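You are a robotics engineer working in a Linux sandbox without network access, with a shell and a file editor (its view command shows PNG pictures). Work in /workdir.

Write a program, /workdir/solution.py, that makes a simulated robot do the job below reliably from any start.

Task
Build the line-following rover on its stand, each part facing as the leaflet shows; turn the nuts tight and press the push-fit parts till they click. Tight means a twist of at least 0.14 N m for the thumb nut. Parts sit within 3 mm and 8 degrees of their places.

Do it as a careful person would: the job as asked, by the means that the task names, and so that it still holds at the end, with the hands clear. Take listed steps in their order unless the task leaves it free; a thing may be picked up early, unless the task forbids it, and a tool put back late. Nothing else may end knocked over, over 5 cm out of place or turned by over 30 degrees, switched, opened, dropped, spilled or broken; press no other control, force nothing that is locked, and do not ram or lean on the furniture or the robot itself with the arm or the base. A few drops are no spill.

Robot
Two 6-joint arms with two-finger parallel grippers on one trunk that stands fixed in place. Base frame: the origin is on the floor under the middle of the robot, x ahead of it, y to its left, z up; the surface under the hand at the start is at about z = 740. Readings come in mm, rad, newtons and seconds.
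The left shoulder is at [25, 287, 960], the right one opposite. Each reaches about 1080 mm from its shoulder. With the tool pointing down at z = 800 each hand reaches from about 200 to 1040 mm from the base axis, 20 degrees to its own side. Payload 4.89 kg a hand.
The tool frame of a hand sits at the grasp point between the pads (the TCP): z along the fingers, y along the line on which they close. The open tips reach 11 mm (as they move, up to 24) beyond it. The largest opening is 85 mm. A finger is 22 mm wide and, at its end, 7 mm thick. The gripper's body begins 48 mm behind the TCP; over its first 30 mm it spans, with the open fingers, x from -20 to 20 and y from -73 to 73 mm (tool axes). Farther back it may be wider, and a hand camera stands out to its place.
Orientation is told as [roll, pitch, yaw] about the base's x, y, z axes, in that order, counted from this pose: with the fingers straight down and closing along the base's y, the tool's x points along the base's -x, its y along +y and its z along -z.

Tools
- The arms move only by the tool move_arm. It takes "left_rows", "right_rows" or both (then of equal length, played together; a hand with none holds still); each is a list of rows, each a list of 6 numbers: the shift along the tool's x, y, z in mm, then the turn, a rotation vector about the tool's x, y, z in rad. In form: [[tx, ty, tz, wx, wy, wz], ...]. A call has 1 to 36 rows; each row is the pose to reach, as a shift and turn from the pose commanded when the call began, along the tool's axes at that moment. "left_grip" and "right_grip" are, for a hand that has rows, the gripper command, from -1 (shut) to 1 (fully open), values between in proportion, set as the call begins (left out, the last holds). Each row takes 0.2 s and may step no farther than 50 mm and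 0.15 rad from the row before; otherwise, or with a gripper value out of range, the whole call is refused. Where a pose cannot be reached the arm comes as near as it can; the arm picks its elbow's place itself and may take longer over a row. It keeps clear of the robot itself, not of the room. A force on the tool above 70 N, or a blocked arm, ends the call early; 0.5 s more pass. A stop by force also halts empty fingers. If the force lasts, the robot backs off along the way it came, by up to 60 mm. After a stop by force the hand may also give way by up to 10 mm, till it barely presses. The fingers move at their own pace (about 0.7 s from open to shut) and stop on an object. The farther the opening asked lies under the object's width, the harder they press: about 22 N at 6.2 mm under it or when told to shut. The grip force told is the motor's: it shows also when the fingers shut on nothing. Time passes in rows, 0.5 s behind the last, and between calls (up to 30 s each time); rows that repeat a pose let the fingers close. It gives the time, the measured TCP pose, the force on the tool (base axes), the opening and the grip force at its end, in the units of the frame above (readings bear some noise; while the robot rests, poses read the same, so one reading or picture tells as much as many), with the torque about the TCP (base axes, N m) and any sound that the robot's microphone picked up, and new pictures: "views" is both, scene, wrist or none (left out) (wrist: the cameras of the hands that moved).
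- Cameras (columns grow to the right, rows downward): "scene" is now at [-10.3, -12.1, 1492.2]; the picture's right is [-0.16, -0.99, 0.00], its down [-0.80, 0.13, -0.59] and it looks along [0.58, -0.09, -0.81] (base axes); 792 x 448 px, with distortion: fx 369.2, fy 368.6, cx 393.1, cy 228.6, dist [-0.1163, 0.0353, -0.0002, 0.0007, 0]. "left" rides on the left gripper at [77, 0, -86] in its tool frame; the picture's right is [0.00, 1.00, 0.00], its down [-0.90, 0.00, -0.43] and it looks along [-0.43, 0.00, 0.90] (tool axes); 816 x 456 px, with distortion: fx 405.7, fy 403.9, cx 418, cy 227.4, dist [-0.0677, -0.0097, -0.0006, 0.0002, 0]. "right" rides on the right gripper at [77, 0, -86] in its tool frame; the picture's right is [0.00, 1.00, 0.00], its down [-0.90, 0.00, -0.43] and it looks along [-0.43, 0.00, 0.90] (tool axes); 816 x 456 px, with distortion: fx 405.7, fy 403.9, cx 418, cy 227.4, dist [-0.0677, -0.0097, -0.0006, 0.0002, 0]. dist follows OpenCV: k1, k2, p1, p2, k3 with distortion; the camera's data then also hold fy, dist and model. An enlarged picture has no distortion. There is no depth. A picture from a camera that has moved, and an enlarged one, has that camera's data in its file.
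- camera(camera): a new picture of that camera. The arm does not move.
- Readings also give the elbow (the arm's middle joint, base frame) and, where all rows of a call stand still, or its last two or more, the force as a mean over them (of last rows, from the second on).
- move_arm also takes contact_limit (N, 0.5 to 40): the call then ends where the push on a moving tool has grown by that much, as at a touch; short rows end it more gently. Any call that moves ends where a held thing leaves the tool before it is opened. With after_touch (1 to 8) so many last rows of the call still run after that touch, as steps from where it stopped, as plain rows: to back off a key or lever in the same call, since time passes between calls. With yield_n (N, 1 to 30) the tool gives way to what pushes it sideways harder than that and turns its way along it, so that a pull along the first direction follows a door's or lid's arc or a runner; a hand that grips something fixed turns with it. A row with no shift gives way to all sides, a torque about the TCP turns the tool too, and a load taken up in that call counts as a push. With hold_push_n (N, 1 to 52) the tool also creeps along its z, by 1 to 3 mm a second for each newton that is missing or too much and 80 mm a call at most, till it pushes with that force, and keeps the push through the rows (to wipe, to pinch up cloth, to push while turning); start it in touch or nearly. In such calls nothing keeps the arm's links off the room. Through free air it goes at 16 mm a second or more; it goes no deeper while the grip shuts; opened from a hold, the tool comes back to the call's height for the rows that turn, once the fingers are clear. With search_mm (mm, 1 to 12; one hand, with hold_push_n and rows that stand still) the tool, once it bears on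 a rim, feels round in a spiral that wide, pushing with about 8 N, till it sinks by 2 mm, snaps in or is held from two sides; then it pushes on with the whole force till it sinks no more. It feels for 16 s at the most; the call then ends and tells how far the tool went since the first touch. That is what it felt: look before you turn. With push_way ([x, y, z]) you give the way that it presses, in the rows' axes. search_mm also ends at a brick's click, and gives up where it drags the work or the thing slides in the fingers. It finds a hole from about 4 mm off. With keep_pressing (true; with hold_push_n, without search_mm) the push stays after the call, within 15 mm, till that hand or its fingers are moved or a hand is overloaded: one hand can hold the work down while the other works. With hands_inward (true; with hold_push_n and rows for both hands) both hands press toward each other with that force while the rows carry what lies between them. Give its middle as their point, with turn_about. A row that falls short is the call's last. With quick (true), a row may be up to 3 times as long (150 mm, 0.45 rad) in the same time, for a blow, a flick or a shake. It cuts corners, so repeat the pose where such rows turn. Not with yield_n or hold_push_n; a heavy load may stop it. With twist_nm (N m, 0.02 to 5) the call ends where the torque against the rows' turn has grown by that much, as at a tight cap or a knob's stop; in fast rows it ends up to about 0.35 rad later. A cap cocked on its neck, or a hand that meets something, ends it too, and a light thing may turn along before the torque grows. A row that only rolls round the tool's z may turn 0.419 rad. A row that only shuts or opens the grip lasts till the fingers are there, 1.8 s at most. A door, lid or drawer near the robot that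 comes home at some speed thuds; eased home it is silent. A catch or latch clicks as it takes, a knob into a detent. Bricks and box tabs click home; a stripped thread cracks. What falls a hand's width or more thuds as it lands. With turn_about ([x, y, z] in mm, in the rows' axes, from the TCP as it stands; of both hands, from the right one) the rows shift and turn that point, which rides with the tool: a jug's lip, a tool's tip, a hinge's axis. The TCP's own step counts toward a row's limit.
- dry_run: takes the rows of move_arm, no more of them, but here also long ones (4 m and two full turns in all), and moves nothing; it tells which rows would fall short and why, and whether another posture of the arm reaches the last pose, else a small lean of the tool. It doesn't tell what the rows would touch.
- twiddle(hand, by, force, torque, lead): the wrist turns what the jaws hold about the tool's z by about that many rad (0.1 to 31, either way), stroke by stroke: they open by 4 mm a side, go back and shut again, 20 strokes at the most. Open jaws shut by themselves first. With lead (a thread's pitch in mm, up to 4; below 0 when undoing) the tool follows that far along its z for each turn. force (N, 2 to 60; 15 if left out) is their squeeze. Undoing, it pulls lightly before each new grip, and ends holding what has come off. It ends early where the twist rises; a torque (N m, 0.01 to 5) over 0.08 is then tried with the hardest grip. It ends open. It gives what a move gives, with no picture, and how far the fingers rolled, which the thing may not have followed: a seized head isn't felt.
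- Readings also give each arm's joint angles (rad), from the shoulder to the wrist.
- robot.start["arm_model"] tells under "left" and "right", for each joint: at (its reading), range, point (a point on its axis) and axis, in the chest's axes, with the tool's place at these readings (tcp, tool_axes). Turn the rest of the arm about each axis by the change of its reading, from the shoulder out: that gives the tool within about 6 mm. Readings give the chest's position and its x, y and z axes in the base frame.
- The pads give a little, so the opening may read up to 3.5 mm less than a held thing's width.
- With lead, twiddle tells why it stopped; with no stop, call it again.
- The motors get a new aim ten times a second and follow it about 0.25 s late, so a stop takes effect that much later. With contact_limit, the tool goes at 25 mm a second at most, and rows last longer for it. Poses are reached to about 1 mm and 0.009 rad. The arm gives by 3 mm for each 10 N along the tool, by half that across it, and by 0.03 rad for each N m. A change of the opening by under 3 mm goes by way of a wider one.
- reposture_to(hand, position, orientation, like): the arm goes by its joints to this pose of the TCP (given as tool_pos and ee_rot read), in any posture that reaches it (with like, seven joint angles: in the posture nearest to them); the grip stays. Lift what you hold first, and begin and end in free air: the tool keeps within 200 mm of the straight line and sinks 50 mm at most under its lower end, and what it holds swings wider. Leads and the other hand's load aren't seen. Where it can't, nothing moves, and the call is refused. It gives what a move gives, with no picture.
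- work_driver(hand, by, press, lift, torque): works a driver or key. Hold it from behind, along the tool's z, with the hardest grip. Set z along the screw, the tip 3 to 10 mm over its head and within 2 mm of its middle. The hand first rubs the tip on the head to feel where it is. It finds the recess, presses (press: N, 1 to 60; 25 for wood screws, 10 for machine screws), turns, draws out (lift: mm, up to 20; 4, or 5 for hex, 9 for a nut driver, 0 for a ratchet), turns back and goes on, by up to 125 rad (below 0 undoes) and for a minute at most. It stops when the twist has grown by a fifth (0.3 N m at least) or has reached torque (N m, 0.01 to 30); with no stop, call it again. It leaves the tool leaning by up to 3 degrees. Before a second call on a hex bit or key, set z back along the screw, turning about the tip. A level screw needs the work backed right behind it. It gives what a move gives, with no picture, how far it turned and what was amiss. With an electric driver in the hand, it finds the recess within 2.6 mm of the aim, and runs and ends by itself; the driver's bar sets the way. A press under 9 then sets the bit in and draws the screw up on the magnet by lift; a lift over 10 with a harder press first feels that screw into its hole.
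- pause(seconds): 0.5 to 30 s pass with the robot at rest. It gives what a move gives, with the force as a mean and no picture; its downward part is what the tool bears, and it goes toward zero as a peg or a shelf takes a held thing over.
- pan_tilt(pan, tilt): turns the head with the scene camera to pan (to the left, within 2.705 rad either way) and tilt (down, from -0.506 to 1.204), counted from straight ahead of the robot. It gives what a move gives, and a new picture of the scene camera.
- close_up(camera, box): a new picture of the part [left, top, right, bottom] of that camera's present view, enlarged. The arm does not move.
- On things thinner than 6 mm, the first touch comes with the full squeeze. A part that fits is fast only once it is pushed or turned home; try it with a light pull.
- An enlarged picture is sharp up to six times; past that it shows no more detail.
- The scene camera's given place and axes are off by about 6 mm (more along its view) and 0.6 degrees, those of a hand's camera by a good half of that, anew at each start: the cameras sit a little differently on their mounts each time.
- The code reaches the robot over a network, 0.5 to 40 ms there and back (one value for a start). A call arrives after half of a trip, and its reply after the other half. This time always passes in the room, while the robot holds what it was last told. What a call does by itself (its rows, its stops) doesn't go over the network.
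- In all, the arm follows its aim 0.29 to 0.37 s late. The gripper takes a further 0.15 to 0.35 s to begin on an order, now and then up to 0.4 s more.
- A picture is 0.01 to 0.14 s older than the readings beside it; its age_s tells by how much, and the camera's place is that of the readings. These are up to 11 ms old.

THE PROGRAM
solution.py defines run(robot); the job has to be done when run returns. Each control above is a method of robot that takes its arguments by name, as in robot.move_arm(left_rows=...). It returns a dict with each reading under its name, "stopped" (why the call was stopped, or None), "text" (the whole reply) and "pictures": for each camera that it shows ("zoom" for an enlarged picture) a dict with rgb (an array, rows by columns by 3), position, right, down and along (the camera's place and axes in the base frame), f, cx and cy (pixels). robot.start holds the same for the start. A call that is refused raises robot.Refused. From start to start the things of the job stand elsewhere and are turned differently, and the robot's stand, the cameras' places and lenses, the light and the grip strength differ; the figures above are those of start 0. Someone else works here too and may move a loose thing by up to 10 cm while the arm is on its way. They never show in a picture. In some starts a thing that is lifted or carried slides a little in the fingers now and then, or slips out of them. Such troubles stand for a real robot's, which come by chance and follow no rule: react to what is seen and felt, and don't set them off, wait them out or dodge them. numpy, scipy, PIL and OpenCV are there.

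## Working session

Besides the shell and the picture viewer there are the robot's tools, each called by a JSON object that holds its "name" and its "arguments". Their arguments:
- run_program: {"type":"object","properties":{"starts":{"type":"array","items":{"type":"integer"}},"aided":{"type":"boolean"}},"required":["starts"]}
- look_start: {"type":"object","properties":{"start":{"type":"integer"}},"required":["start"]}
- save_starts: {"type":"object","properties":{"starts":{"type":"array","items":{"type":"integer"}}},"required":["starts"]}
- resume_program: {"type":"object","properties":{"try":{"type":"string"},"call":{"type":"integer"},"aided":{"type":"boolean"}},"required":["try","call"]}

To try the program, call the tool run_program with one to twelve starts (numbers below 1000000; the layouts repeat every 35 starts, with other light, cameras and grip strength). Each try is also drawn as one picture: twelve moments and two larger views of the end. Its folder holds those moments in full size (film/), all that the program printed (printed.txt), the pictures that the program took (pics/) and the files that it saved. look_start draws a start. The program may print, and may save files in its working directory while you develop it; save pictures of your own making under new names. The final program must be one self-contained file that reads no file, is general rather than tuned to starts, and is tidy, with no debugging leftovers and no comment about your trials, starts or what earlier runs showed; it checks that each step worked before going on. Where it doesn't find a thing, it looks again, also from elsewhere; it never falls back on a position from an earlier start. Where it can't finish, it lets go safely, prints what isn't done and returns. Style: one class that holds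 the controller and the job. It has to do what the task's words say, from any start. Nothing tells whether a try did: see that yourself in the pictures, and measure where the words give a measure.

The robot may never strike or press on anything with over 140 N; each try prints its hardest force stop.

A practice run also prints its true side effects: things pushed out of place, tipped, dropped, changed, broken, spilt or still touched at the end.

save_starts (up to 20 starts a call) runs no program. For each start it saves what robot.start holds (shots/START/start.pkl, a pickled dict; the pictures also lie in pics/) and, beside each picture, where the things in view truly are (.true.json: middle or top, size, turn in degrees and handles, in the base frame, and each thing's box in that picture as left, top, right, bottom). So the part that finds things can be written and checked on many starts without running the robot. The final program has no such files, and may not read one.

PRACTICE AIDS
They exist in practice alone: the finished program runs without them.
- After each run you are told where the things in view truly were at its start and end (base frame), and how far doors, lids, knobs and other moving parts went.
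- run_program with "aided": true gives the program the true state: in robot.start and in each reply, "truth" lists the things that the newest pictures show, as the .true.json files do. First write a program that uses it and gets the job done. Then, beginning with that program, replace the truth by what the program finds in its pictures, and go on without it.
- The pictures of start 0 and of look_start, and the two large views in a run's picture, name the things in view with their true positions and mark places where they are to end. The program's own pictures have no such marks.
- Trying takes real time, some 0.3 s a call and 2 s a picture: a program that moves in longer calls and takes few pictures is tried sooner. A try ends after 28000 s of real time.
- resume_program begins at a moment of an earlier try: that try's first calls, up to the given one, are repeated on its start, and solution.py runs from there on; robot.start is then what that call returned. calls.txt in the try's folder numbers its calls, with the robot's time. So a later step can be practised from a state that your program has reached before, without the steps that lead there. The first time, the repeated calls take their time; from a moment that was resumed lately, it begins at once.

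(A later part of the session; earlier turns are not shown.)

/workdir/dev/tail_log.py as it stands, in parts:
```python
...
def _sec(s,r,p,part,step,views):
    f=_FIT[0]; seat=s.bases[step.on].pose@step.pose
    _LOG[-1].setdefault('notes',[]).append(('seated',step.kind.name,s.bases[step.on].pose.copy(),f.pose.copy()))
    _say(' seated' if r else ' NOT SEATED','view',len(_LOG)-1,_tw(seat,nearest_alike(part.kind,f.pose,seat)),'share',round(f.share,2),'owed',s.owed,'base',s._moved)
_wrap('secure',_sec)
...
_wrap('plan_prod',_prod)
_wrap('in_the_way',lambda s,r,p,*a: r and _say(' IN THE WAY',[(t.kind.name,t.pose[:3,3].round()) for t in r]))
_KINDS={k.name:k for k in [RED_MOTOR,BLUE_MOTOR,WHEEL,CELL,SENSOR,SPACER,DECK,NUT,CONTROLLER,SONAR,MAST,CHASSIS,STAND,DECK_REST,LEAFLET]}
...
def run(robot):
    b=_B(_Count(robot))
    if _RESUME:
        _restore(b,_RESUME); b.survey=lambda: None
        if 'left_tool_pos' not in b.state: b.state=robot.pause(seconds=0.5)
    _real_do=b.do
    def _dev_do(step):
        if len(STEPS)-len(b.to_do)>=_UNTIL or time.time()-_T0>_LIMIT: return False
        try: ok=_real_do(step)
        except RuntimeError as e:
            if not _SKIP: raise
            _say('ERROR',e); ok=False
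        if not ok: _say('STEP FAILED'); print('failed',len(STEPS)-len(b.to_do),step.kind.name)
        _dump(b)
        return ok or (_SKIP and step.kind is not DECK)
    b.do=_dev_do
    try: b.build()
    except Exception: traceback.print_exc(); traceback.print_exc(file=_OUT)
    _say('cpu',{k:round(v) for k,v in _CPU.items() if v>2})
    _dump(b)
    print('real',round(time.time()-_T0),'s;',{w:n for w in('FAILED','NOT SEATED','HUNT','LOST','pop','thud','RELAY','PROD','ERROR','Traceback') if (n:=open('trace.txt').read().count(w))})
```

```bash
cd /workdir && cat > dev/tr.py <<'E'
"""tr.py RUN [first [last]] : compact trace of the steps that were not smooth"""
import sys,glob,re
for d in sorted(glob.glob(f'/workdir/runs/{sys.argv[1]}*')):
    txt=open(d+'/trace.txt').read(); parts=re.split(r'(?m)^(?=\[[^\]]*\] == )',txt); print('#####',d.split('/')[-1],re.sub(r'array|\s+',' ',parts[0])[-90:].strip())
    sel=list(map(int,sys.argv[2:]))
    for p in parts[1:]:
        n=int(p.split('== ')[1].split()[0]); L=p.strip().split('\n'); t=[int(x) for x in re.findall(r'\[ *(\d+)s',p)]
        flags={w:c for w in('FAILED','NOT SEATED','HUNT','LOST','pop','thud','RELAY','ERROR','Traceback','IN THE WAY','NO LOOK','False','adv 5.5','adv 2.5','twiddle') if (c:=p.count(w))>(w.startswith('adv'))}
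        if not sel:
            if flags: print(f' {n} {L[0].split(" ",3)[-1].split("== ")[-1]} {t[-1]-t[0]}s',flags)
        elif sel[0]<=n<=sel[-1]:
            for l in L: print(re.sub(r'\s+',' ',re.sub(r' x\[[^\]]*\]|array|\.0+(?=\D)| F \[[^\]]*\]','',l))[:210])
E
python dev/tr.py 021
```

```text
##### 021_start0 .39, -0.21, -0.32, -0.15, 0.14, 0.02]))] missing {} weak [('thumb nut', np.float64(0.3))]
 0 0 red motor 111s {'RELAY': 2}
 13 13 thumb nut 494s {'FAILED': 3, 'NOT SEATED': 2, 'HUNT': 1, 'LOST': 1, 'RELAY': 5, 'False': 1, 'adv 5.5': 4, 'twiddle': 3}
 14 14 thumb nut 207s {'FAILED': 1, 'HUNT': 1, 'LOST': 1, 'RELAY': 6}
 15 15 thumb nut 210s {'FAILED': 1, 'RELAY': 7}
 16 16 thumb nut 212s {'FAILED': 1, 'RELAY': 7}
 17 17 controller 356s {'FAILED': 1, 'Traceback': 1, 'adv 5.5': 13}
##### 021_start2 5, -0.2 ])), ('right',  ([ 2.04, -1.31, -0.92, -0.22, -0.22, -0.09]))] missing {} weak []
 3 3 wheel 99s {'RELAY': 1, 'IN THE WAY': 2}
 7 7 line sensor 116s {'RELAY': 2}
 13 13 thumb nut 217s {'FAILED': 1, 'RELAY': 7}
 14 14 thumb nut 208s {'FAILED': 1, 'RELAY': 7}
 15 15 thumb nut 193s {'FAILED': 1, 'RELAY': 7}
 16 16 thumb nut 199s {'FAILED': 1, 'RELAY': 7}
 18 18 sonar 583s {'FAILED': 1, 'HUNT': 3, 'RELAY': 2, 'False': 2}
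 19 19 mast 294s {'FAILED': 1, 'HUNT': 1, 'RELAY': 5, 'False': 1}
##### 021_start3 0.14, 0.18])), ('right',  ([ 2.41, 2.21, -1.24, 0.02, -0.19, -0.02]))] missing {} weak []
 8 8 spacer 77s {'NOT SEATED': 1}
 11 11 spacer 72s {'adv 5.5': 2}
 13 13 thumb nut 256s {'FAILED': 2, 'NOT SEATED': 1, 'HUNT': 2, 'LOST': 1, 'RELAY': 2, 'False': 1, 'twiddle': 6}
 14 14 thumb nut 381s {'FAILED': 1, 'HUNT': 1, 'LOST': 1, 'RELAY': 7}
 15 15 thumb nut 862s {'FAILED': 1, 'RELAY': 14}
 16 16 thumb nut 843s {'FAILED': 1, 'RELAY': 13, 'False': 1}
##### 021_start7 0.16, 0.05])), ('right',  ([ 1.17, -1.86, -1.48, -0. , 0.34, -0.15]))] missing {} weak []
 2 2 wheel 862s {'FAILED': 1, 'NOT SEATED': 1, 'pop': 1, 'RELAY': 6, 'adv 5.5': 2}
 3 3 wheel 696s {'FAILED': 1, 'RELAY': 7}
 4 4 cell 846s {'FAILED': 5, 'adv 5.5': 56}
 6 6 line sensor 36s {'FAILED': 2, 'RELAY': 1, 'ERROR': 1}
 7 7 line sensor 666s {'FAILED': 4, 'adv 5.5': 46}
 9 9 spacer 325s {'FAILED': 1, 'NOT SEATED': 4, 'HUNT': 1, 'RELAY': 2, 'False': 1, 'adv 5.5': 2}
 10 10 spacer 202s {'FAILED': 1, 'HUNT': 1, 'RELAY': 5, 'False': 1}
 11 11 spacer 220s {'FAILED': 1, 'RELAY': 7}
 12 12 deck 291s {'FAILED': 1, 'RELAY': 13}
```

```bash
cd /workdir && wc -l src/* && cat src/a_geom.py src/b_shape.py
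```

```text
   66 src/a_geom.py
  149 src/b_shape.py
  163 src/c_parts.py
  145 src/d_arm.py
  427 src/e_vision.py
  861 src/f_job.py
 1811 total
"""Builds the line-following rover on its stand, step by step as the leaflet shows.

Lengths are in mm and angles in rad; a pose is a 4x4 matrix. The parts are found by
fitting their shapes to pictures, and seated by feel.
"""
import itertools
from types import SimpleNamespace as Record

import cv2
import numpy as np
from scipy.spatial.transform import Rotation

X, Y, Z = np.eye(3)


# ---------------------------------------------------------------- poses

def unit(v):
    v = np.asarray(v, float)
    return v / np.maximum(np.linalg.norm(v, axis=-1, keepdims=True), 1e-12)


def turn(vector):
    return Rotation.from_rotvec(vector).as_matrix()


def turn_vector(matrix):
    return Rotation.from_matrix(matrix).as_rotvec()


def pose(place=(0, 0, 0), axes=np.eye(3)):
    matrix = np.eye(4)
    matrix[:3, :3], matrix[:3, 3] = axes, place
    return matrix


def inverse(matrix):
    return pose(-matrix[:3, 3] @ matrix[:3, :3], matrix[:3, :3].T)


def apply(matrix, points):
    return np.asarray(points, float) @ matrix[:3, :3].T + matrix[:3, 3]


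def shifted(matrix, shift):
    return pose(matrix[:3, 3] + shift, matrix[:3, :3])


def between(a, b):
    """The smallest turn that takes direction a to direction b."""
    a, b = unit(a), unit(b)
    axis = np.cross(a, b)
    if np.linalg.norm(axis) < 1e-6 and a @ b < 0:
        return turn(np.pi * unit(np.cross(a, X if abs(a[0]) < 0.9 else Y)))
    return turn(unit(axis) * np.arctan2(np.linalg.norm(axis), a @ b))


def gap(a, b):
    """Distance and angle between two poses."""
    return np.linalg.norm(a[:3, 3] - b[:3, 3]), np.linalg.norm(turn_vector(a[:3, :3].T @ b[:3, :3]))


def downward(yaw=0.0, lean=0.0):
    """Tool axes with the fingers down; a positive lean turns the hand camera toward the vertical."""
    return turn(Z * yaw) @ turn(Y * lean) @ np.diag([-1.0, 1.0, -1.0])


# ---------------------------------------------------------------- shapes

COLOURS = ['any', 'red', 'blue', 'green', 'purple', 'orange', 'amber', 'yellow', 'teal', 'white', 'black', 'metal',
           'brass', 'wood', 'table']
COLOUR = {name: i for i, name in enumerate(COLOURS)}


def box(colour, centre, size, rounding=0.0):
    return Record(colour=COLOUR[colour], centre=np.array(centre, float), half=np.array(size, float) / 2, axis=None,
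                  rounding=rounding)


def rod(colour, centre, axis, diameter, length, rounding=0.0):
    half = np.full(3, diameter / 2)
    half[axis] = length / 2
    return Record(colour=COLOUR[colour], centre=np.array(centre, float), half=half, axis=axis, rounding=rounding)


def frame(colour, centre, size, wall):
    """The four walls of a socket."""
    (x, y, z), (a, b, h) = centre, size
    return ([box(colour, (x, y + s * (b - wall) / 2, z), (a, wall, h)) for s in (1, -1)]
            + [box(colour, (x + s * (a - wall) / 2, y, z), (wall, b, h)) for s in (1, -1)])


def edges_of(solid, spacing):
    """Rows of (point, tangent, the two faces' normals, rounding) along a solid's edges; a rod's side has no faces."""
    rows, axes, r = [], np.eye(3), solid.rounding
    flat = int(np.argmin(solid.half)) if solid.half.min() < 0.2 else None

    def along(k):
        n = max(2, int(2 * solid.half[k] / spacing + 0.5))
        return ((np.arange(n) + 0.5) / n * 2 - 1) * (solid.half[k] - r)

    if solid.axis is None:
        for k, a, b in itertools.product(range(3), (1, -1), (1, -1)):
            i, j = (k + 1) % 3, (k + 2) % 3
            if k == flat or (i == flat and a < 0) or (j == flat and b < 0):
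                continue
            n1, n2 = a * axes[i], b * axes[j]
            core = solid.centre + n1 * (solid.half[i] - r) + n2 * (solid.half[j] - r)
            rows += [np.r_[core + t * axes[k], axes[k], n1, n2, r] for t in along(k)]
        return rows
    k, i, j = solid.axis, (solid.axis + 1) % 3, (solid.axis + 2) % 3
    n = max(12, 4 * int(np.pi * solid.half[i] / spacing / 2 + 0.5))
    for end, angle in itertools.product((1,) if flat == k else (1, -1), (np.arange(n) + 0.5) * 2 * np.pi / n):
        out = np.cos(angle) * axes[i] + np.sin(angle) * axes[j]
        core = solid.centre + end * axes[k] * (solid.half[k] - r) + out * (solid.half[i] - r)
        rows.append(np.r_[core, np.cross(axes[k], out), end * axes[k], out, r])
    if flat != k:
        rows += [np.r_[solid.centre + t * axes[k], s * axes[k], np.zeros(6), solid.half[i]]
                 for s in (1, -1) for t in along(k)]
    return rows


def shape(solids, spacing=2.0):
    """A body made of axis-aligned boxes and rods."""
    edges = [edges_of(solid, spacing) for solid in solids]
    centre, half = np.array([s.centre for s in solids]), np.array([s.half for s in solids])
    low, high = (centre - half).min(0), (centre + half).max(0)
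    return Record(solids=solids, spacing=spacing, skin=skin(solids, 1.5 * spacing), centre=centre, half=half, colour=np.array([s.colour for s in solids]),
                  edges=np.concatenate(edges), owner=np.repeat(np.arange(len(solids)), [len(e) for e in edges]),
                  low=low, high=high, corners=np.array(list(itertools.product(*zip(low, high)))))


def cast(body, origin, rays):
    """For each solid of the body and each ray, how far along the ray it is met (inf if not)."""
    rays = np.where(np.abs(rays) < 1e-9, 1e-9, rays).T
    origin = np.reshape(np.transpose(origin), (3, -1))
    slope = 1 / rays
    depth = np.empty((len(body.solids), rays.shape[1]))
    for n, solid in enumerate(body.solids):
        start = origin - solid.centre[:, None]
        if solid.axis is None:
            middle, reach = -start * slope, solid.half[:, None] * np.abs(slope)
            near, far = (middle - reach).max(0), (middle + reach).min(0)
        else:
            k, i, j = solid.axis, (solid.axis + 1) % 3, (solid.axis + 2) % 3
            a, b = rays[i] ** 2 + rays[j] ** 2, start[i] * rays[i] + start[j] * rays[j]
            square = b * b - a * (start[i] ** 2 + start[j] ** 2 - solid.half[i] ** 2)
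            root = np.sign(square) * np.sqrt(np.abs(square))
            middle, reach = -start[k] * slope[k], solid.half[k] * np.abs(slope[k])
            near, far = np.maximum((-b - root) / a, middle - reach), np.minimum((root - b) / a, middle + reach)
        depth[n] = np.where((near <= far) & (far > 0), near, np.inf)
    return depth


def outline(body, eye):
    """The edge points of a body that show from the eye, with outward directions and the colours on either side."""
    core, tangent, n1, n2, r = np.split(body.edges, [3, 6, 9, 12], axis=1)
    sight = unit(core - eye)
    facing1, facing2 = (n1 * sight).sum(1), (n2 * sight).sum(1)
    side = ~n1.any(1)
    crease = (facing1 < 0) & (facing2 < 0)
    out = unit(np.cross(tangent, sight))
    out *= np.where(((n1 + n2) * out).sum(1) < 0, -1, 1)[:, None]
    thin = body.half[body.owner].min(1) < 0.2
    out = np.where((thin & crease)[:, None], out * np.sign((np.where(
        body.half[body.owner].argmin(1)[:, None] == np.abs(n1).argmax(1)[:, None], n2, n1) * out).sum(1))[:, None], out)
    points = core + r * np.where(crease[:, None], (n1 + n2) * np.sqrt(0.5), out)
    crease &= ~thin
    index = np.nonzero(side | (facing1 < 0) | (facing2 < 0))[0]
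    offset = points[index] + 0.3 * out[index] * ~crease[index, None] - eye
    depth = cast(body, eye, unit(offset))
    depth[body.owner[index], np.arange(len(index))] = np.inf
    nearest, far = depth.min(0), np.linalg.norm(offset, axis=1)
    inner = body.colour[body.owner[index]]
    outer = np.where(crease[index], inner, np.where(np.isinf(nearest), 0, body.colour[depth.argmin(0)]))
    keep = (nearest > far - 0.6) & ((inner != outer) | (crease[index] & (nearest > far + 0.3)))
    index = index[keep]
    return Record(index=index, points=points[index], out=out[index], inner=inner[keep], outer=outer[keep],
                  crease=crease[index])


def skin(solids, spacing):
    """Points all over the surfaces of some solids."""
    points = []
    for solid in solids:
        lines = [np.linspace(-1, 1, int(2 * h / spacing) + 2) for h in solid.half]
        faces = [np.stack(np.meshgrid(*[[-1, 1] if i == k else line for i, line in enumerate(lines)]), -1).reshape(-1, 3)
                 for k in range(3)]
        grid = np.concatenate(faces)
        if solid.axis is not None:
            across = np.arange(3) != solid.axis
            grid[:, across] = unit(grid[:, across]) * np.abs(grid[:, across]).max(1, keepdims=True)
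        points.append(solid.centre + grid * solid.half)
    return np.concatenate(points)


def distance(solids, points):
    """How far each point lies outside the solids; inside it is negative."""
    nearest = np.full(len(points), np.inf)
    for solid in solids:
        offset = np.abs(points - solid.centre).T
        beyond = offset - solid.half[:, None]
        if solid.axis is not None:
            i, j = (solid.axis + 1) % 3, (solid.axis + 2) % 3
            beyond = np.stack([beyond[solid.axis], np.hypot(offset[i], offset[j]) - solid.half[i]])
        nearest = np.minimum(nearest, np.sqrt((np.maximum(beyond, 0) ** 2).sum(0)) + np.minimum(beyond.max(0), 0))
    return nearest


def moved(solids, place):
    """The same solids at a pose whose axes are square to theirs."""
    swap = np.abs(np.round(place[:3, :3]))
    return [Record(colour=s.colour, centre=apply(place, s.centre), half=swap @ s.half, rounding=s.rounding,
                   axis=None if s.axis is None else int(swap[:, s.axis].argmax())) for s in solids]
```

```bash
cd /workdir && cat src/c_parts.py src/d_arm.py
```

```text
# ---------------------------------------------------------------- the kit
# Every part is described as it sits on the finished rover: x to the back, y to the left, z up.

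UP, ALL_WAYS = [Z], [Z, -Z, X, -X, Y, -Y]
HALF_TURN = {name: pose(axes=turn(np.pi * axis)) for name, axis in zip('xyz', (X, Y, Z))}


def hold(centre, across, width, face, depth):
    """A way to grip: its middle, the line of closing, the width, the size of the face that the pads may touch,
    and how far past the middle the tips go at best."""
    lines = [np.linspace(-size / 2, size / 2, 11 if size else 1) for size in face]
    return Record(centre=np.array(centre, float), across=across, width=width, depth=depth,
                  touch=np.array(list(itertools.product(*lines))))


def kind(name, solids, rests, holds=(), colour='any', spin=None, flip=None, engage=0.0, push=0.0, lean=0.55,
         spacing=2.0):
    """A sort of thing.

    It may rest with any of `rests` pointing up, looks the same when turned about axis `spin` or by half a turn
    about axis `flip`, first meets its seat `engage` short of home, and goes home with a force of `push` while the
    gripper leans by `lean` at most.
    """
    return Record(name=name, body=shape(solids, spacing), rests=[unit(up) for up in rests], holds=holds,
                  colour=COLOUR[colour], spin=spin, flips=[pose()] + ([HALF_TURN[flip]] if flip else []),
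                  engage=engage, push=push, lean=lean)


def motor(colour, side):
    solids = [box(colour, (-6, 0, 0), (43.6, 21.6, 22.1), 1), box('metal', (21.8, 0, 0), (12, 21.4, 22.2), 1.3),
              box('white', (-6.1, 0, 11.1), (36.1, 13, 0.1)), rod('brass', (11.9, side * 13.5, 0), 1, 8.8, 5.4),
              rod('metal', (11.9, side * 19.8, 0), 1, 4.95, 18, 0.5)]
    holds = [hold((x, 0, 0), Y, 21.6, (22, 0, 19), 2) for x in (-7.5, -15)]
    holds += [hold((-7.5, 0, 0), Z, 22, (22, 18, 0), 2), hold((0, 0, 0), X, 55.6, (0, 18, 19), 2)]
    return kind(colour + ' motor', solids, [Z, -Z, X, -X, side * Y, (0.4, -side * 0.9, 0)], holds, colour,
                engage=5, push=22)


RED_MOTOR, BLUE_MOTOR = motor('red', 1), motor('blue', -1)
WHEEL = kind('wheel', [rod('black', (0, 0, 0), 1, 56.2, 18, 3.2), rod('yellow', (0, 9, 0), 1, 44.1, 0.1),
                       rod('yellow', (0, -9, 0), 1, 44.1, 0.1), rod('yellow', (0, 8, 0), 1, 14, 6),
                       rod('black', (0, 11, 0), 1, 5.6, 0.1)],
             [Z, Y, -Y], [hold((0, -3, 0), X, 56, (0, 8, 0), 6)], 'yellow', spin=1, engage=12.6, push=8, lean=0.85)
CELL = kind('cell', [rod('purple', (6.25, 0, 0), 0, 17.95, 52.5, 1.4), rod('red', (-25.75, 0, 0), 0, 17.95, 11.5, 1.4),
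                     rod('metal', (32.5, 0, 0), 0, 13.8, 0.1), rod('metal', (-31.8, 0, 0), 0, 6, 0.6)],
            [Z, X, -X], [hold((x, 0, 0), Y, 18, (30, 0, 0), 4.5) for x in (0, 12, -12)], 'purple',
            spin=0, engage=14, push=27)
SENSOR = kind('line sensor', [box('green', (0, 0, 0), (22, 16, 20.6), 2.1), rod('white', (0, 0, 10.7), 2, 5.85, 0.8)],
              ALL_WAYS, [hold((0, 0, 0), Y, 16, (18, 0, 17), 1), hold((0, 0, 0), X, 22, (0, 12, 17), 1),
                         hold((0, 0, 0.4), Z, 21, (4, 4, 0), 4)],
              'green', flip='z', engage=6, push=22)
SPACER = kind('spacer', [rod('white', (0, 0, 0), 2, 12, 29.7), rod('any', (0, 0, 14.85), 2, 5.65, 0.1),
                         rod('any', (0, 0, -14.85), 2, 5.65, 0.1)],
              [Z, X], [hold((0, 0, 5), Y, 12, (0, 0, 18), 4), hold((0, 0, -2), Y, 12, (0, 0, 24), 2)], 'white',
              spin=2, flip='x', engage=45, spacing=1.5)
DECK = kind('deck', [box('orange', (0, 0, -2), (99.8, 115.7, 4))]
            + frame('black', (20, 0, 2.95), (46.8, 56.7, 5.9), 2.5) + frame('black', (-36, 0, 5.9), (14.5, 24.7, 11.8), 2.4)
            + [rod('any', (x, side * y, 0), 2, 5.8, 0.1) for x, y in ((-38, 44), (38, 49)) for side in (1, -1)],
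            UP, [hold((20, 0, 3), Y, 57, (40, 0, 6), 2), hold((-36, 0, 6), Y, 25, (14, 0, 12), 4),
                 hold((20, 0, 3), X, 47, (0, 40, 6), 2), hold((-36, 0, 6), X, 15, (0, 24, 12), 4)], 'orange',
            engage=15, spacing=3.0)
NUT = kind('thumb nut', [rod('brass', (0, 0, 1.8), 2, 19.1, 9), rod('brass', (0, 0, -4.5), 2, 14.8, 3.6),
                         rod('any', (0, 0, 6.3), 2, 5.7, 0.1), rod('any', (0, 0, -6.3), 2, 5.7, 0.1)],
           [Z, -Z, X], [hold((0, 0, 1.8), Y, 21, (0, 0, 9), 0.5)], 'brass', spin=2, engage=11, lean=0.05, spacing=1.5)
CONTROLLER = kind('controller', [box('teal', (0, 0, 0), (39.9, 49.7, 19.4), 2.2), box('white', (7, 0, 9.7), (13, 34, 0.1)),
                                 rod('green', (-11, 0, 10.2), 2, 7.7, 1)],
                  ALL_WAYS, [hold((0, 0, 0), Y, 50, (36, 0, 15), 1), hold((0, 0, 0), X, 40, (0, 46, 15), 1),
                             hold((0, 0, 0), Z, 19, (36, 46, 0), 1)], 'teal', engage=6, push=22)
SONAR = kind('sonar', [box('blue', (0, 0, 0), (12, 44, 25.2), 2), box('black', (0, 0, -18.7), (7.5, 17.8, 12.3), 0.6)]
             + [rod('metal', (-9.75, y, -0.15), 0, 16, 7.5, 0.5) for y in (12, -12)]
             + [rod('black', (-13.5, y, -0.15), 0, 12.2, 0.1) for y in (12, -12)],
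             ALL_WAYS, [hold((0, 0, 0), Y, 44, (10, 0, 22), 3), hold((-3.75, 0, 0), X, 19.5, (0, 22, 8), 4)],
             'blue', engage=12, push=22, lean=0.85)
MAST = kind('mast', [rod('metal', (0, 0, -33.5), 2, 8, 13, 0.6), rod('black', (0, 0, -3.7), 2, 13.6, 46.6, 0.8),
                     rod('amber', (0, 0, 27.2), 2, 21.8, 15.2, 0.7), rod('amber', (0, 0, 34.5), 2, 17.9, 11.5, 2.8)],
            [Z, (1, 0, -0.11)], [hold((0, 0, 27), Y, 22, (0, 0, 14), 6), hold((0, 0, 3), Y, 14, (0, 0, 24), 4)],
            'amber', spin=2, engage=12.5, push=22, lean=1.1)

STUDS = [(-53, 44), (-53, -44), (23, 49), (23, -49)]
CHASSIS = kind('chassis', [box('metal', (0, 0, -1.5), (199.6, 115.4, 3)), rod('black', (80.1, 0, 6.3), 2, 15.6, 12.6),
                           rod('any', (80.1, 0, 12.6), 2, 8.6, 0.1), box('black', (-7, 0, 1), (72.5, 59.6, 2))]
               + [box('black', (x, 0, 7.85), (2.7, 59.6, 15.7)) for x in (-41.9, 27.9)]
               + [rod('metal', (x, y, 22.4), 2, 4.8, 44.8, 0.5) for x, y in STUDS]
               + [solid for side, colour in ((1, 'red'), (-1, 'blue')) for solid in
                  frame('black', (67.1, side * 43, 2.45), (62.8, 28.7, 4.9), 2.7)
                  + frame('black', (-83.1, side * 26, 2.95), (28.8, 22.8, 5.9), 2.7)
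                  + [box(colour, (67.1, side * 43, 0.1), (53.8, 19.8, 0.1)), box('red', (-30.8, side * 17, 2.1), (12.3, 12.3, 0.1))]
                  + [box('black', (x, side * y, 5.6), (9.4, 2.65, 11.2)) for x in (-31, 17) for y in (6.1, 27.9)]],
               UP, colour='black', spacing=3.0)
STAND = kind('stand', [box('any', (0, 0, -30.5), (219, 150, 3)), box('any', (0, 0, -17), (208, 124, 27))], UP, spacing=3.0)
TABLE_BELOW_CHASSIS = 32.0


def board(side, fixtures):
    cradle = [box('wood', (55, -side * 89 + y, 4), (50, 3, 8)) for y in (13, -13)]
    return kind('board', [box('wood', (0, 0, -4), (220, 260, 8))] + cradle + fixtures, UP, colour='wood', spacing=3.0)


BOARDS = {1: board(1, [rod('wood', (63, y, 5), 2, 4.5, 10) for y in (-26, 16, 58, 100)]
                   + [box('wood', (-52, y, 2), (40, 3, 4)) for y in (-25, -6, 30, 49)]),
          -1: board(-1, [rod('wood', (-7, -51, 6), 2, 19, 12), rod('any', (-7, -51, 12), 2, 9, 0.1),
                         box('wood', (-75, -51, 4), (15, 25, 8))])}
DECK_REST = kind('deck rest', [box('wood', (0, y, 0), (89.5, 9.6, 11.6)) for y in (30, -30)]
                 + [box('wood', (0, 0, -3.6), (11.6, 50.4, 4.4))], UP, colour='wood', flip='z', spacing=3.0)
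LEAFLET = kind('leaflet', [box('white', (0, 0, 0), (3, 426, 303))], [(-0.5, 0, 0.866)], colour='white', spacing=8.0)


def seat(part, place, axes=np.eye(3), way=-Z, on='chassis'):
    """Where a part belongs on the chassis or on the deck, and the way it goes in."""
    return Record(kind=part, pose=pose(place, axes), way=way, on=on)


STEPS = ([seat(RED_MOTOR, (67.1, 43, 11.2)), seat(BLUE_MOTOR, (67.1, -43, 11.2)),
          seat(WHEEL, (79, 70.2, 11.2), turn(np.pi * Z), -Y), seat(WHEEL, (79, -70.2, 11.2), way=Y)]
         + [seat(CELL, (-7, y, 11)) for y in (17, -17)] + [seat(SENSOR, (-83.1, y, 10.1)) for y in (26, -26)]
         + [seat(SPACER, (x, y, 15)) for x, y in STUDS] + [seat(DECK, (-15, 0, 34))]
         + [seat(NUT, (x, y, 40.3)) for x, y in STUDS]
         + [seat(CONTROLLER, (20, 0, 9.5), on='deck'), seat(SONAR, (-36, 0, 24.9), on='deck'), seat(MAST, (80.1, 0, 40))])


def look_alikes(part, place, step=np.pi / 12):
    """All the poses in which the part is the same as at this one."""
    if part.spin is None:
        return [place @ flip for flip in part.flips]
    axis = np.eye(3)[part.spin]
    level = np.cross(Z, place[:3, part.spin]) @ place[:3, :3]
    if np.linalg.norm(level) > 0.05:
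        place = place @ pose(axes=between(part.holds[0].across, level * np.sign(level @ part.holds[0].across + 1e-9)))
    return [place @ pose(axes=turn(axis * angle)) @ flip
            for flip in part.flips for angle in np.arange(0, 2 * np.pi - 1e-6, step)]


def difference(part, a, b):
    """Distance and angle between two poses of a part, its symmetry aside."""
    if part.spin is None:
        return min((gap(a @ flip, b) for flip in part.flips), key=lambda g: g[1])
    along = max((a @ flip)[:3, part.spin] @ b[:3, part.spin] for flip in part.flips)
    return gap(a, b)[0], np.arccos(np.clip(along, -1, 1))


def nearest_alike(part, place, like):
    """The look-alike of a pose that is turned least from another."""
    place = max((place @ flip for flip in part.flips), key=lambda p: -gap(p, like)[1] if part.spin is None
                else p[:3, part.spin] @ like[:3, part.spin])
    if part.spin is None:
        return place
    return pose(place[:3, 3], between(like[:3, part.spin], place[:3, part.spin]) @ like[:3, :3])


def lowest(body, axes):
    """How far the body reaches below its origin when turned so."""
    return -(body.skin @ axes[2]).min()


def thing(part, place, share=1.0):
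    """A thing of some kind at a pose in the room, and the share of evidence that there is for it."""
    return Record(kind=part, body=part.body, pose=place, share=share)


def size_of(body):
    return np.linalg.norm(body.skin, axis=1).max()


# ---------------------------------------------------------------- the arms

SIDE = {'left': 1, 'right': -1}
OPEN = 85.0
HAND_CAMERA = pose((77, 0, -86), np.array([[0, 1, 0], [-0.9026, 0, -0.4305], [-0.4305, 0, 0.9026]]).T)
WRIST_RANGE = 2.95


def tip(width):
    """How far the finger tips reach past the grasp point at an opening."""
    return np.sqrt(57.13 ** 2 - (37.57 - (OPEN - width) / 2) ** 2) - 32.74


def fingers(inner, outer=None):
    """The room that the fingers take at an opening, or while they move between two."""
    outer = inner if outer is None else outer
    end, start = tip(inner), tip(outer)

    def pair(half, near, far, top, bottom):
        near, far = inner / 2 + near, outer / 2 + far
        return [box('black', (0, side * (near + far) / 2, (start - top + end - bottom) / 2),
                    (2 * half, far - near, end - bottom - start + top)) for side in (1, -1)]

    return pair(11, 0, 7.5, 38, 0) + pair(7, 7, 14, 42, 6) + pair(19.5, 0, 33, 55, 39)


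def gripper(inner, outer):
    """The room that the whole gripper takes."""
    knee = tip(inner) - 52
    return fingers(inner, outer) + [
        box('black', (0, 0, (knee - 95) / 2), (40, 135 + 16 * outer / OPEN, knee + 95)),
        rod('black', (0, 0, -135), 2, 76, 110), box('black', (67, 0, -95.5), (58, 40, 35)),
        box('black', (-44, 0, -99), (22, 34, 42)), rod('black', (0, 0, -245), 2, 125, 120)]


def posture(hand, tool):
    """How the arm stands for a tool pose: the last joint's angle, the reach to spare, and points along the wrist."""
    mirror = np.array([1, -SIDE[hand], 1])
    place, across, along = tool[:3, 3] * mirror, tool[:3, 0] * mirror, tool[:3, 2] * mirror
    shoulder = np.array([60, -420, 960])
    wrist = place - 242 * along - shoulder
    pan = np.arctan2(wrist[1], wrist[0]) - np.arcsin(134 / max(np.hypot(wrist[0], wrist[1]), 135))
    aside = np.array([-np.sin(pan), np.cos(pan), 0])
    link = unit(np.cross(along, aside))
    forearm_end = wrist - 100 * link - 134 * aside
    reach = np.linalg.norm(forearm_end)
    spare = min(817 - reach, reach - 200, 400 * (0.85 - abs(along @ aside)), 400 * (0.9 - link[2]),
                wrist[0] - 190, 720 - wrist[1])
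    roll = np.arctan2(np.cross(-link, across) @ along, -link @ across)
    joints = np.array([wrist, wrist - 100 * link, forearm_end])
    return Record(roll=-SIDE[hand] * roll, spare=spare, joints=(joints + shoulder) * mirror)


def reachable(hand, tool, spare=12):
    stance = posture(hand, tool)
    return stance.spare > spare and abs(stance.roll) < WRIST_RANGE and tool[1, 3] * SIDE[hand] > -280


def path(hand, start, end, stride=40.0):
    """Poses along the straight line between two, turning the way that the last joint allows."""
    swing = turn_vector(between(start[:3, 2], end[:3, 2]))
    first, last = posture(hand, start).roll, posture(hand, end).roll

    def at(share):
        tool = pose(start[:3, 3] + share * (end[:3, 3] - start[:3, 3]), turn(share * swing) @ start[:3, :3])
        return tool @ pose(axes=turn(Z * (first + share * (last - first) - posture(hand, tool).roll)))

    count = int(max(gap(start, end)[0] / stride, abs(last - first) / 0.13, np.linalg.norm(swing) / 0.13)) + 1
    while True:
        poses = [at(share) for share in np.arange(1, count) / count] + [end]
        if count > 100 or all(gap(a, b)[1] < 0.135 for a, b in zip([start] + poses, poses)):
            return poses
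        count += 1 + count // 5


def nearest(solids, place, points, most):
    """How near the points come to some solids at a pose, up to `most`."""
    local = (points - place[:3, 3]) @ place[:3, :3]
    x, y, z = local.T
    for solid in solids:
        (a, b, c), (da, db, dc) = solid.centre, solid.half + max(most, 0)
        slab = np.nonzero(np.abs(z - c) < dc)[0]
        close = slab[(np.abs(x[slab] - a) < da) & (np.abs(y[slab] - b) < db)]
        if len(close):
            most = min(most, distance([solid], local[close]).min())
    return most


def clearance(hand, tool, opening, points, floor, load=None, most=25):
    """How near the arm, with its fingers between two openings and with its load, comes to the points or the floor."""
    solids, joints = gripper(*opening), posture(hand, tool).joints
    bottom = tool[2, 3] + min(s.centre @ tool[2, :3] - s.half @ np.abs(tool[2, :3]) for s in solids)
    wrist_bottom = joints[:, 2].min() - 65
    most = min(most, bottom - floor, wrist_bottom - floor)
    if load:
        place = tool @ load.pose
        load_bottom = apply(place, load.body.corners)[:, 2].min()
        most = nearest(load.body.solids, place, points[points[:, 2] > load_bottom - most], min(most, load_bottom - floor))
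    high = points[points[:, 2] > wrist_bottom - most]
    most = min(most, np.linalg.norm(high[:, None] - joints, axis=2).min(initial=200) - 65)
    return nearest(solids, tool, points[points[:, 2] > bottom - most], most)


def grips(part):
    """The ways to hold a part that keep the gripper off it, each with the tool's pose in the part's frame and a cost."""
    found = []
    for rank, way in enumerate(part.holds):
        for sign, angle, less in itertools.product((1, -1), np.arange(24) * np.pi / 12, (0, 1.5, 3, 5, 7, 9)):
            across, depth = sign * way.across, way.depth - less
            along = turn(across * angle) @ np.roll(way.across, 1)
            axes = np.c_[np.cross(across, along), across, along]
            touch = way.touch @ axes
            bite = np.minimum(depth - touch[:, 2], 11 - np.abs(touch[:, 0])).max()
            tool = pose(way.centre + along * (depth - tip(way.width)), axes)
            if bite >= 2 and nearest(gripper(way.width + 2, way.width + 8), tool, part.body.skin, 1) > 0.4:
                found.append(Record(tool=tool, width=way.width, cost=0.3 * rank + 0.15 * less + 0.5 * max(4 - bite, 0)))
    return found


def lean_of(tool):
    """How far the fingers point away from straight down."""
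    return np.arccos(np.clip(-tool[..., 2, 2], -1, 1))


def slope_of(tool):
    """How far the line of closing is from level."""
    return np.abs(tool[..., 2, 1])


def cheapest(options, extra, patience=8):
    """The least total and its option among (cost, option) pairs.

    `extra` is slow, so it is asked only if need be, and only `patience` more times once an option works.
    """
    least, best = np.inf, None
    for cost, option in sorted(options, key=lambda pair: pair[0]):
        patience -= best is not None
        if cost >= least or patience < 0:
            break
        total = cost + extra(option)
        if total < least:
            least, best = total, option
    return least, best
```

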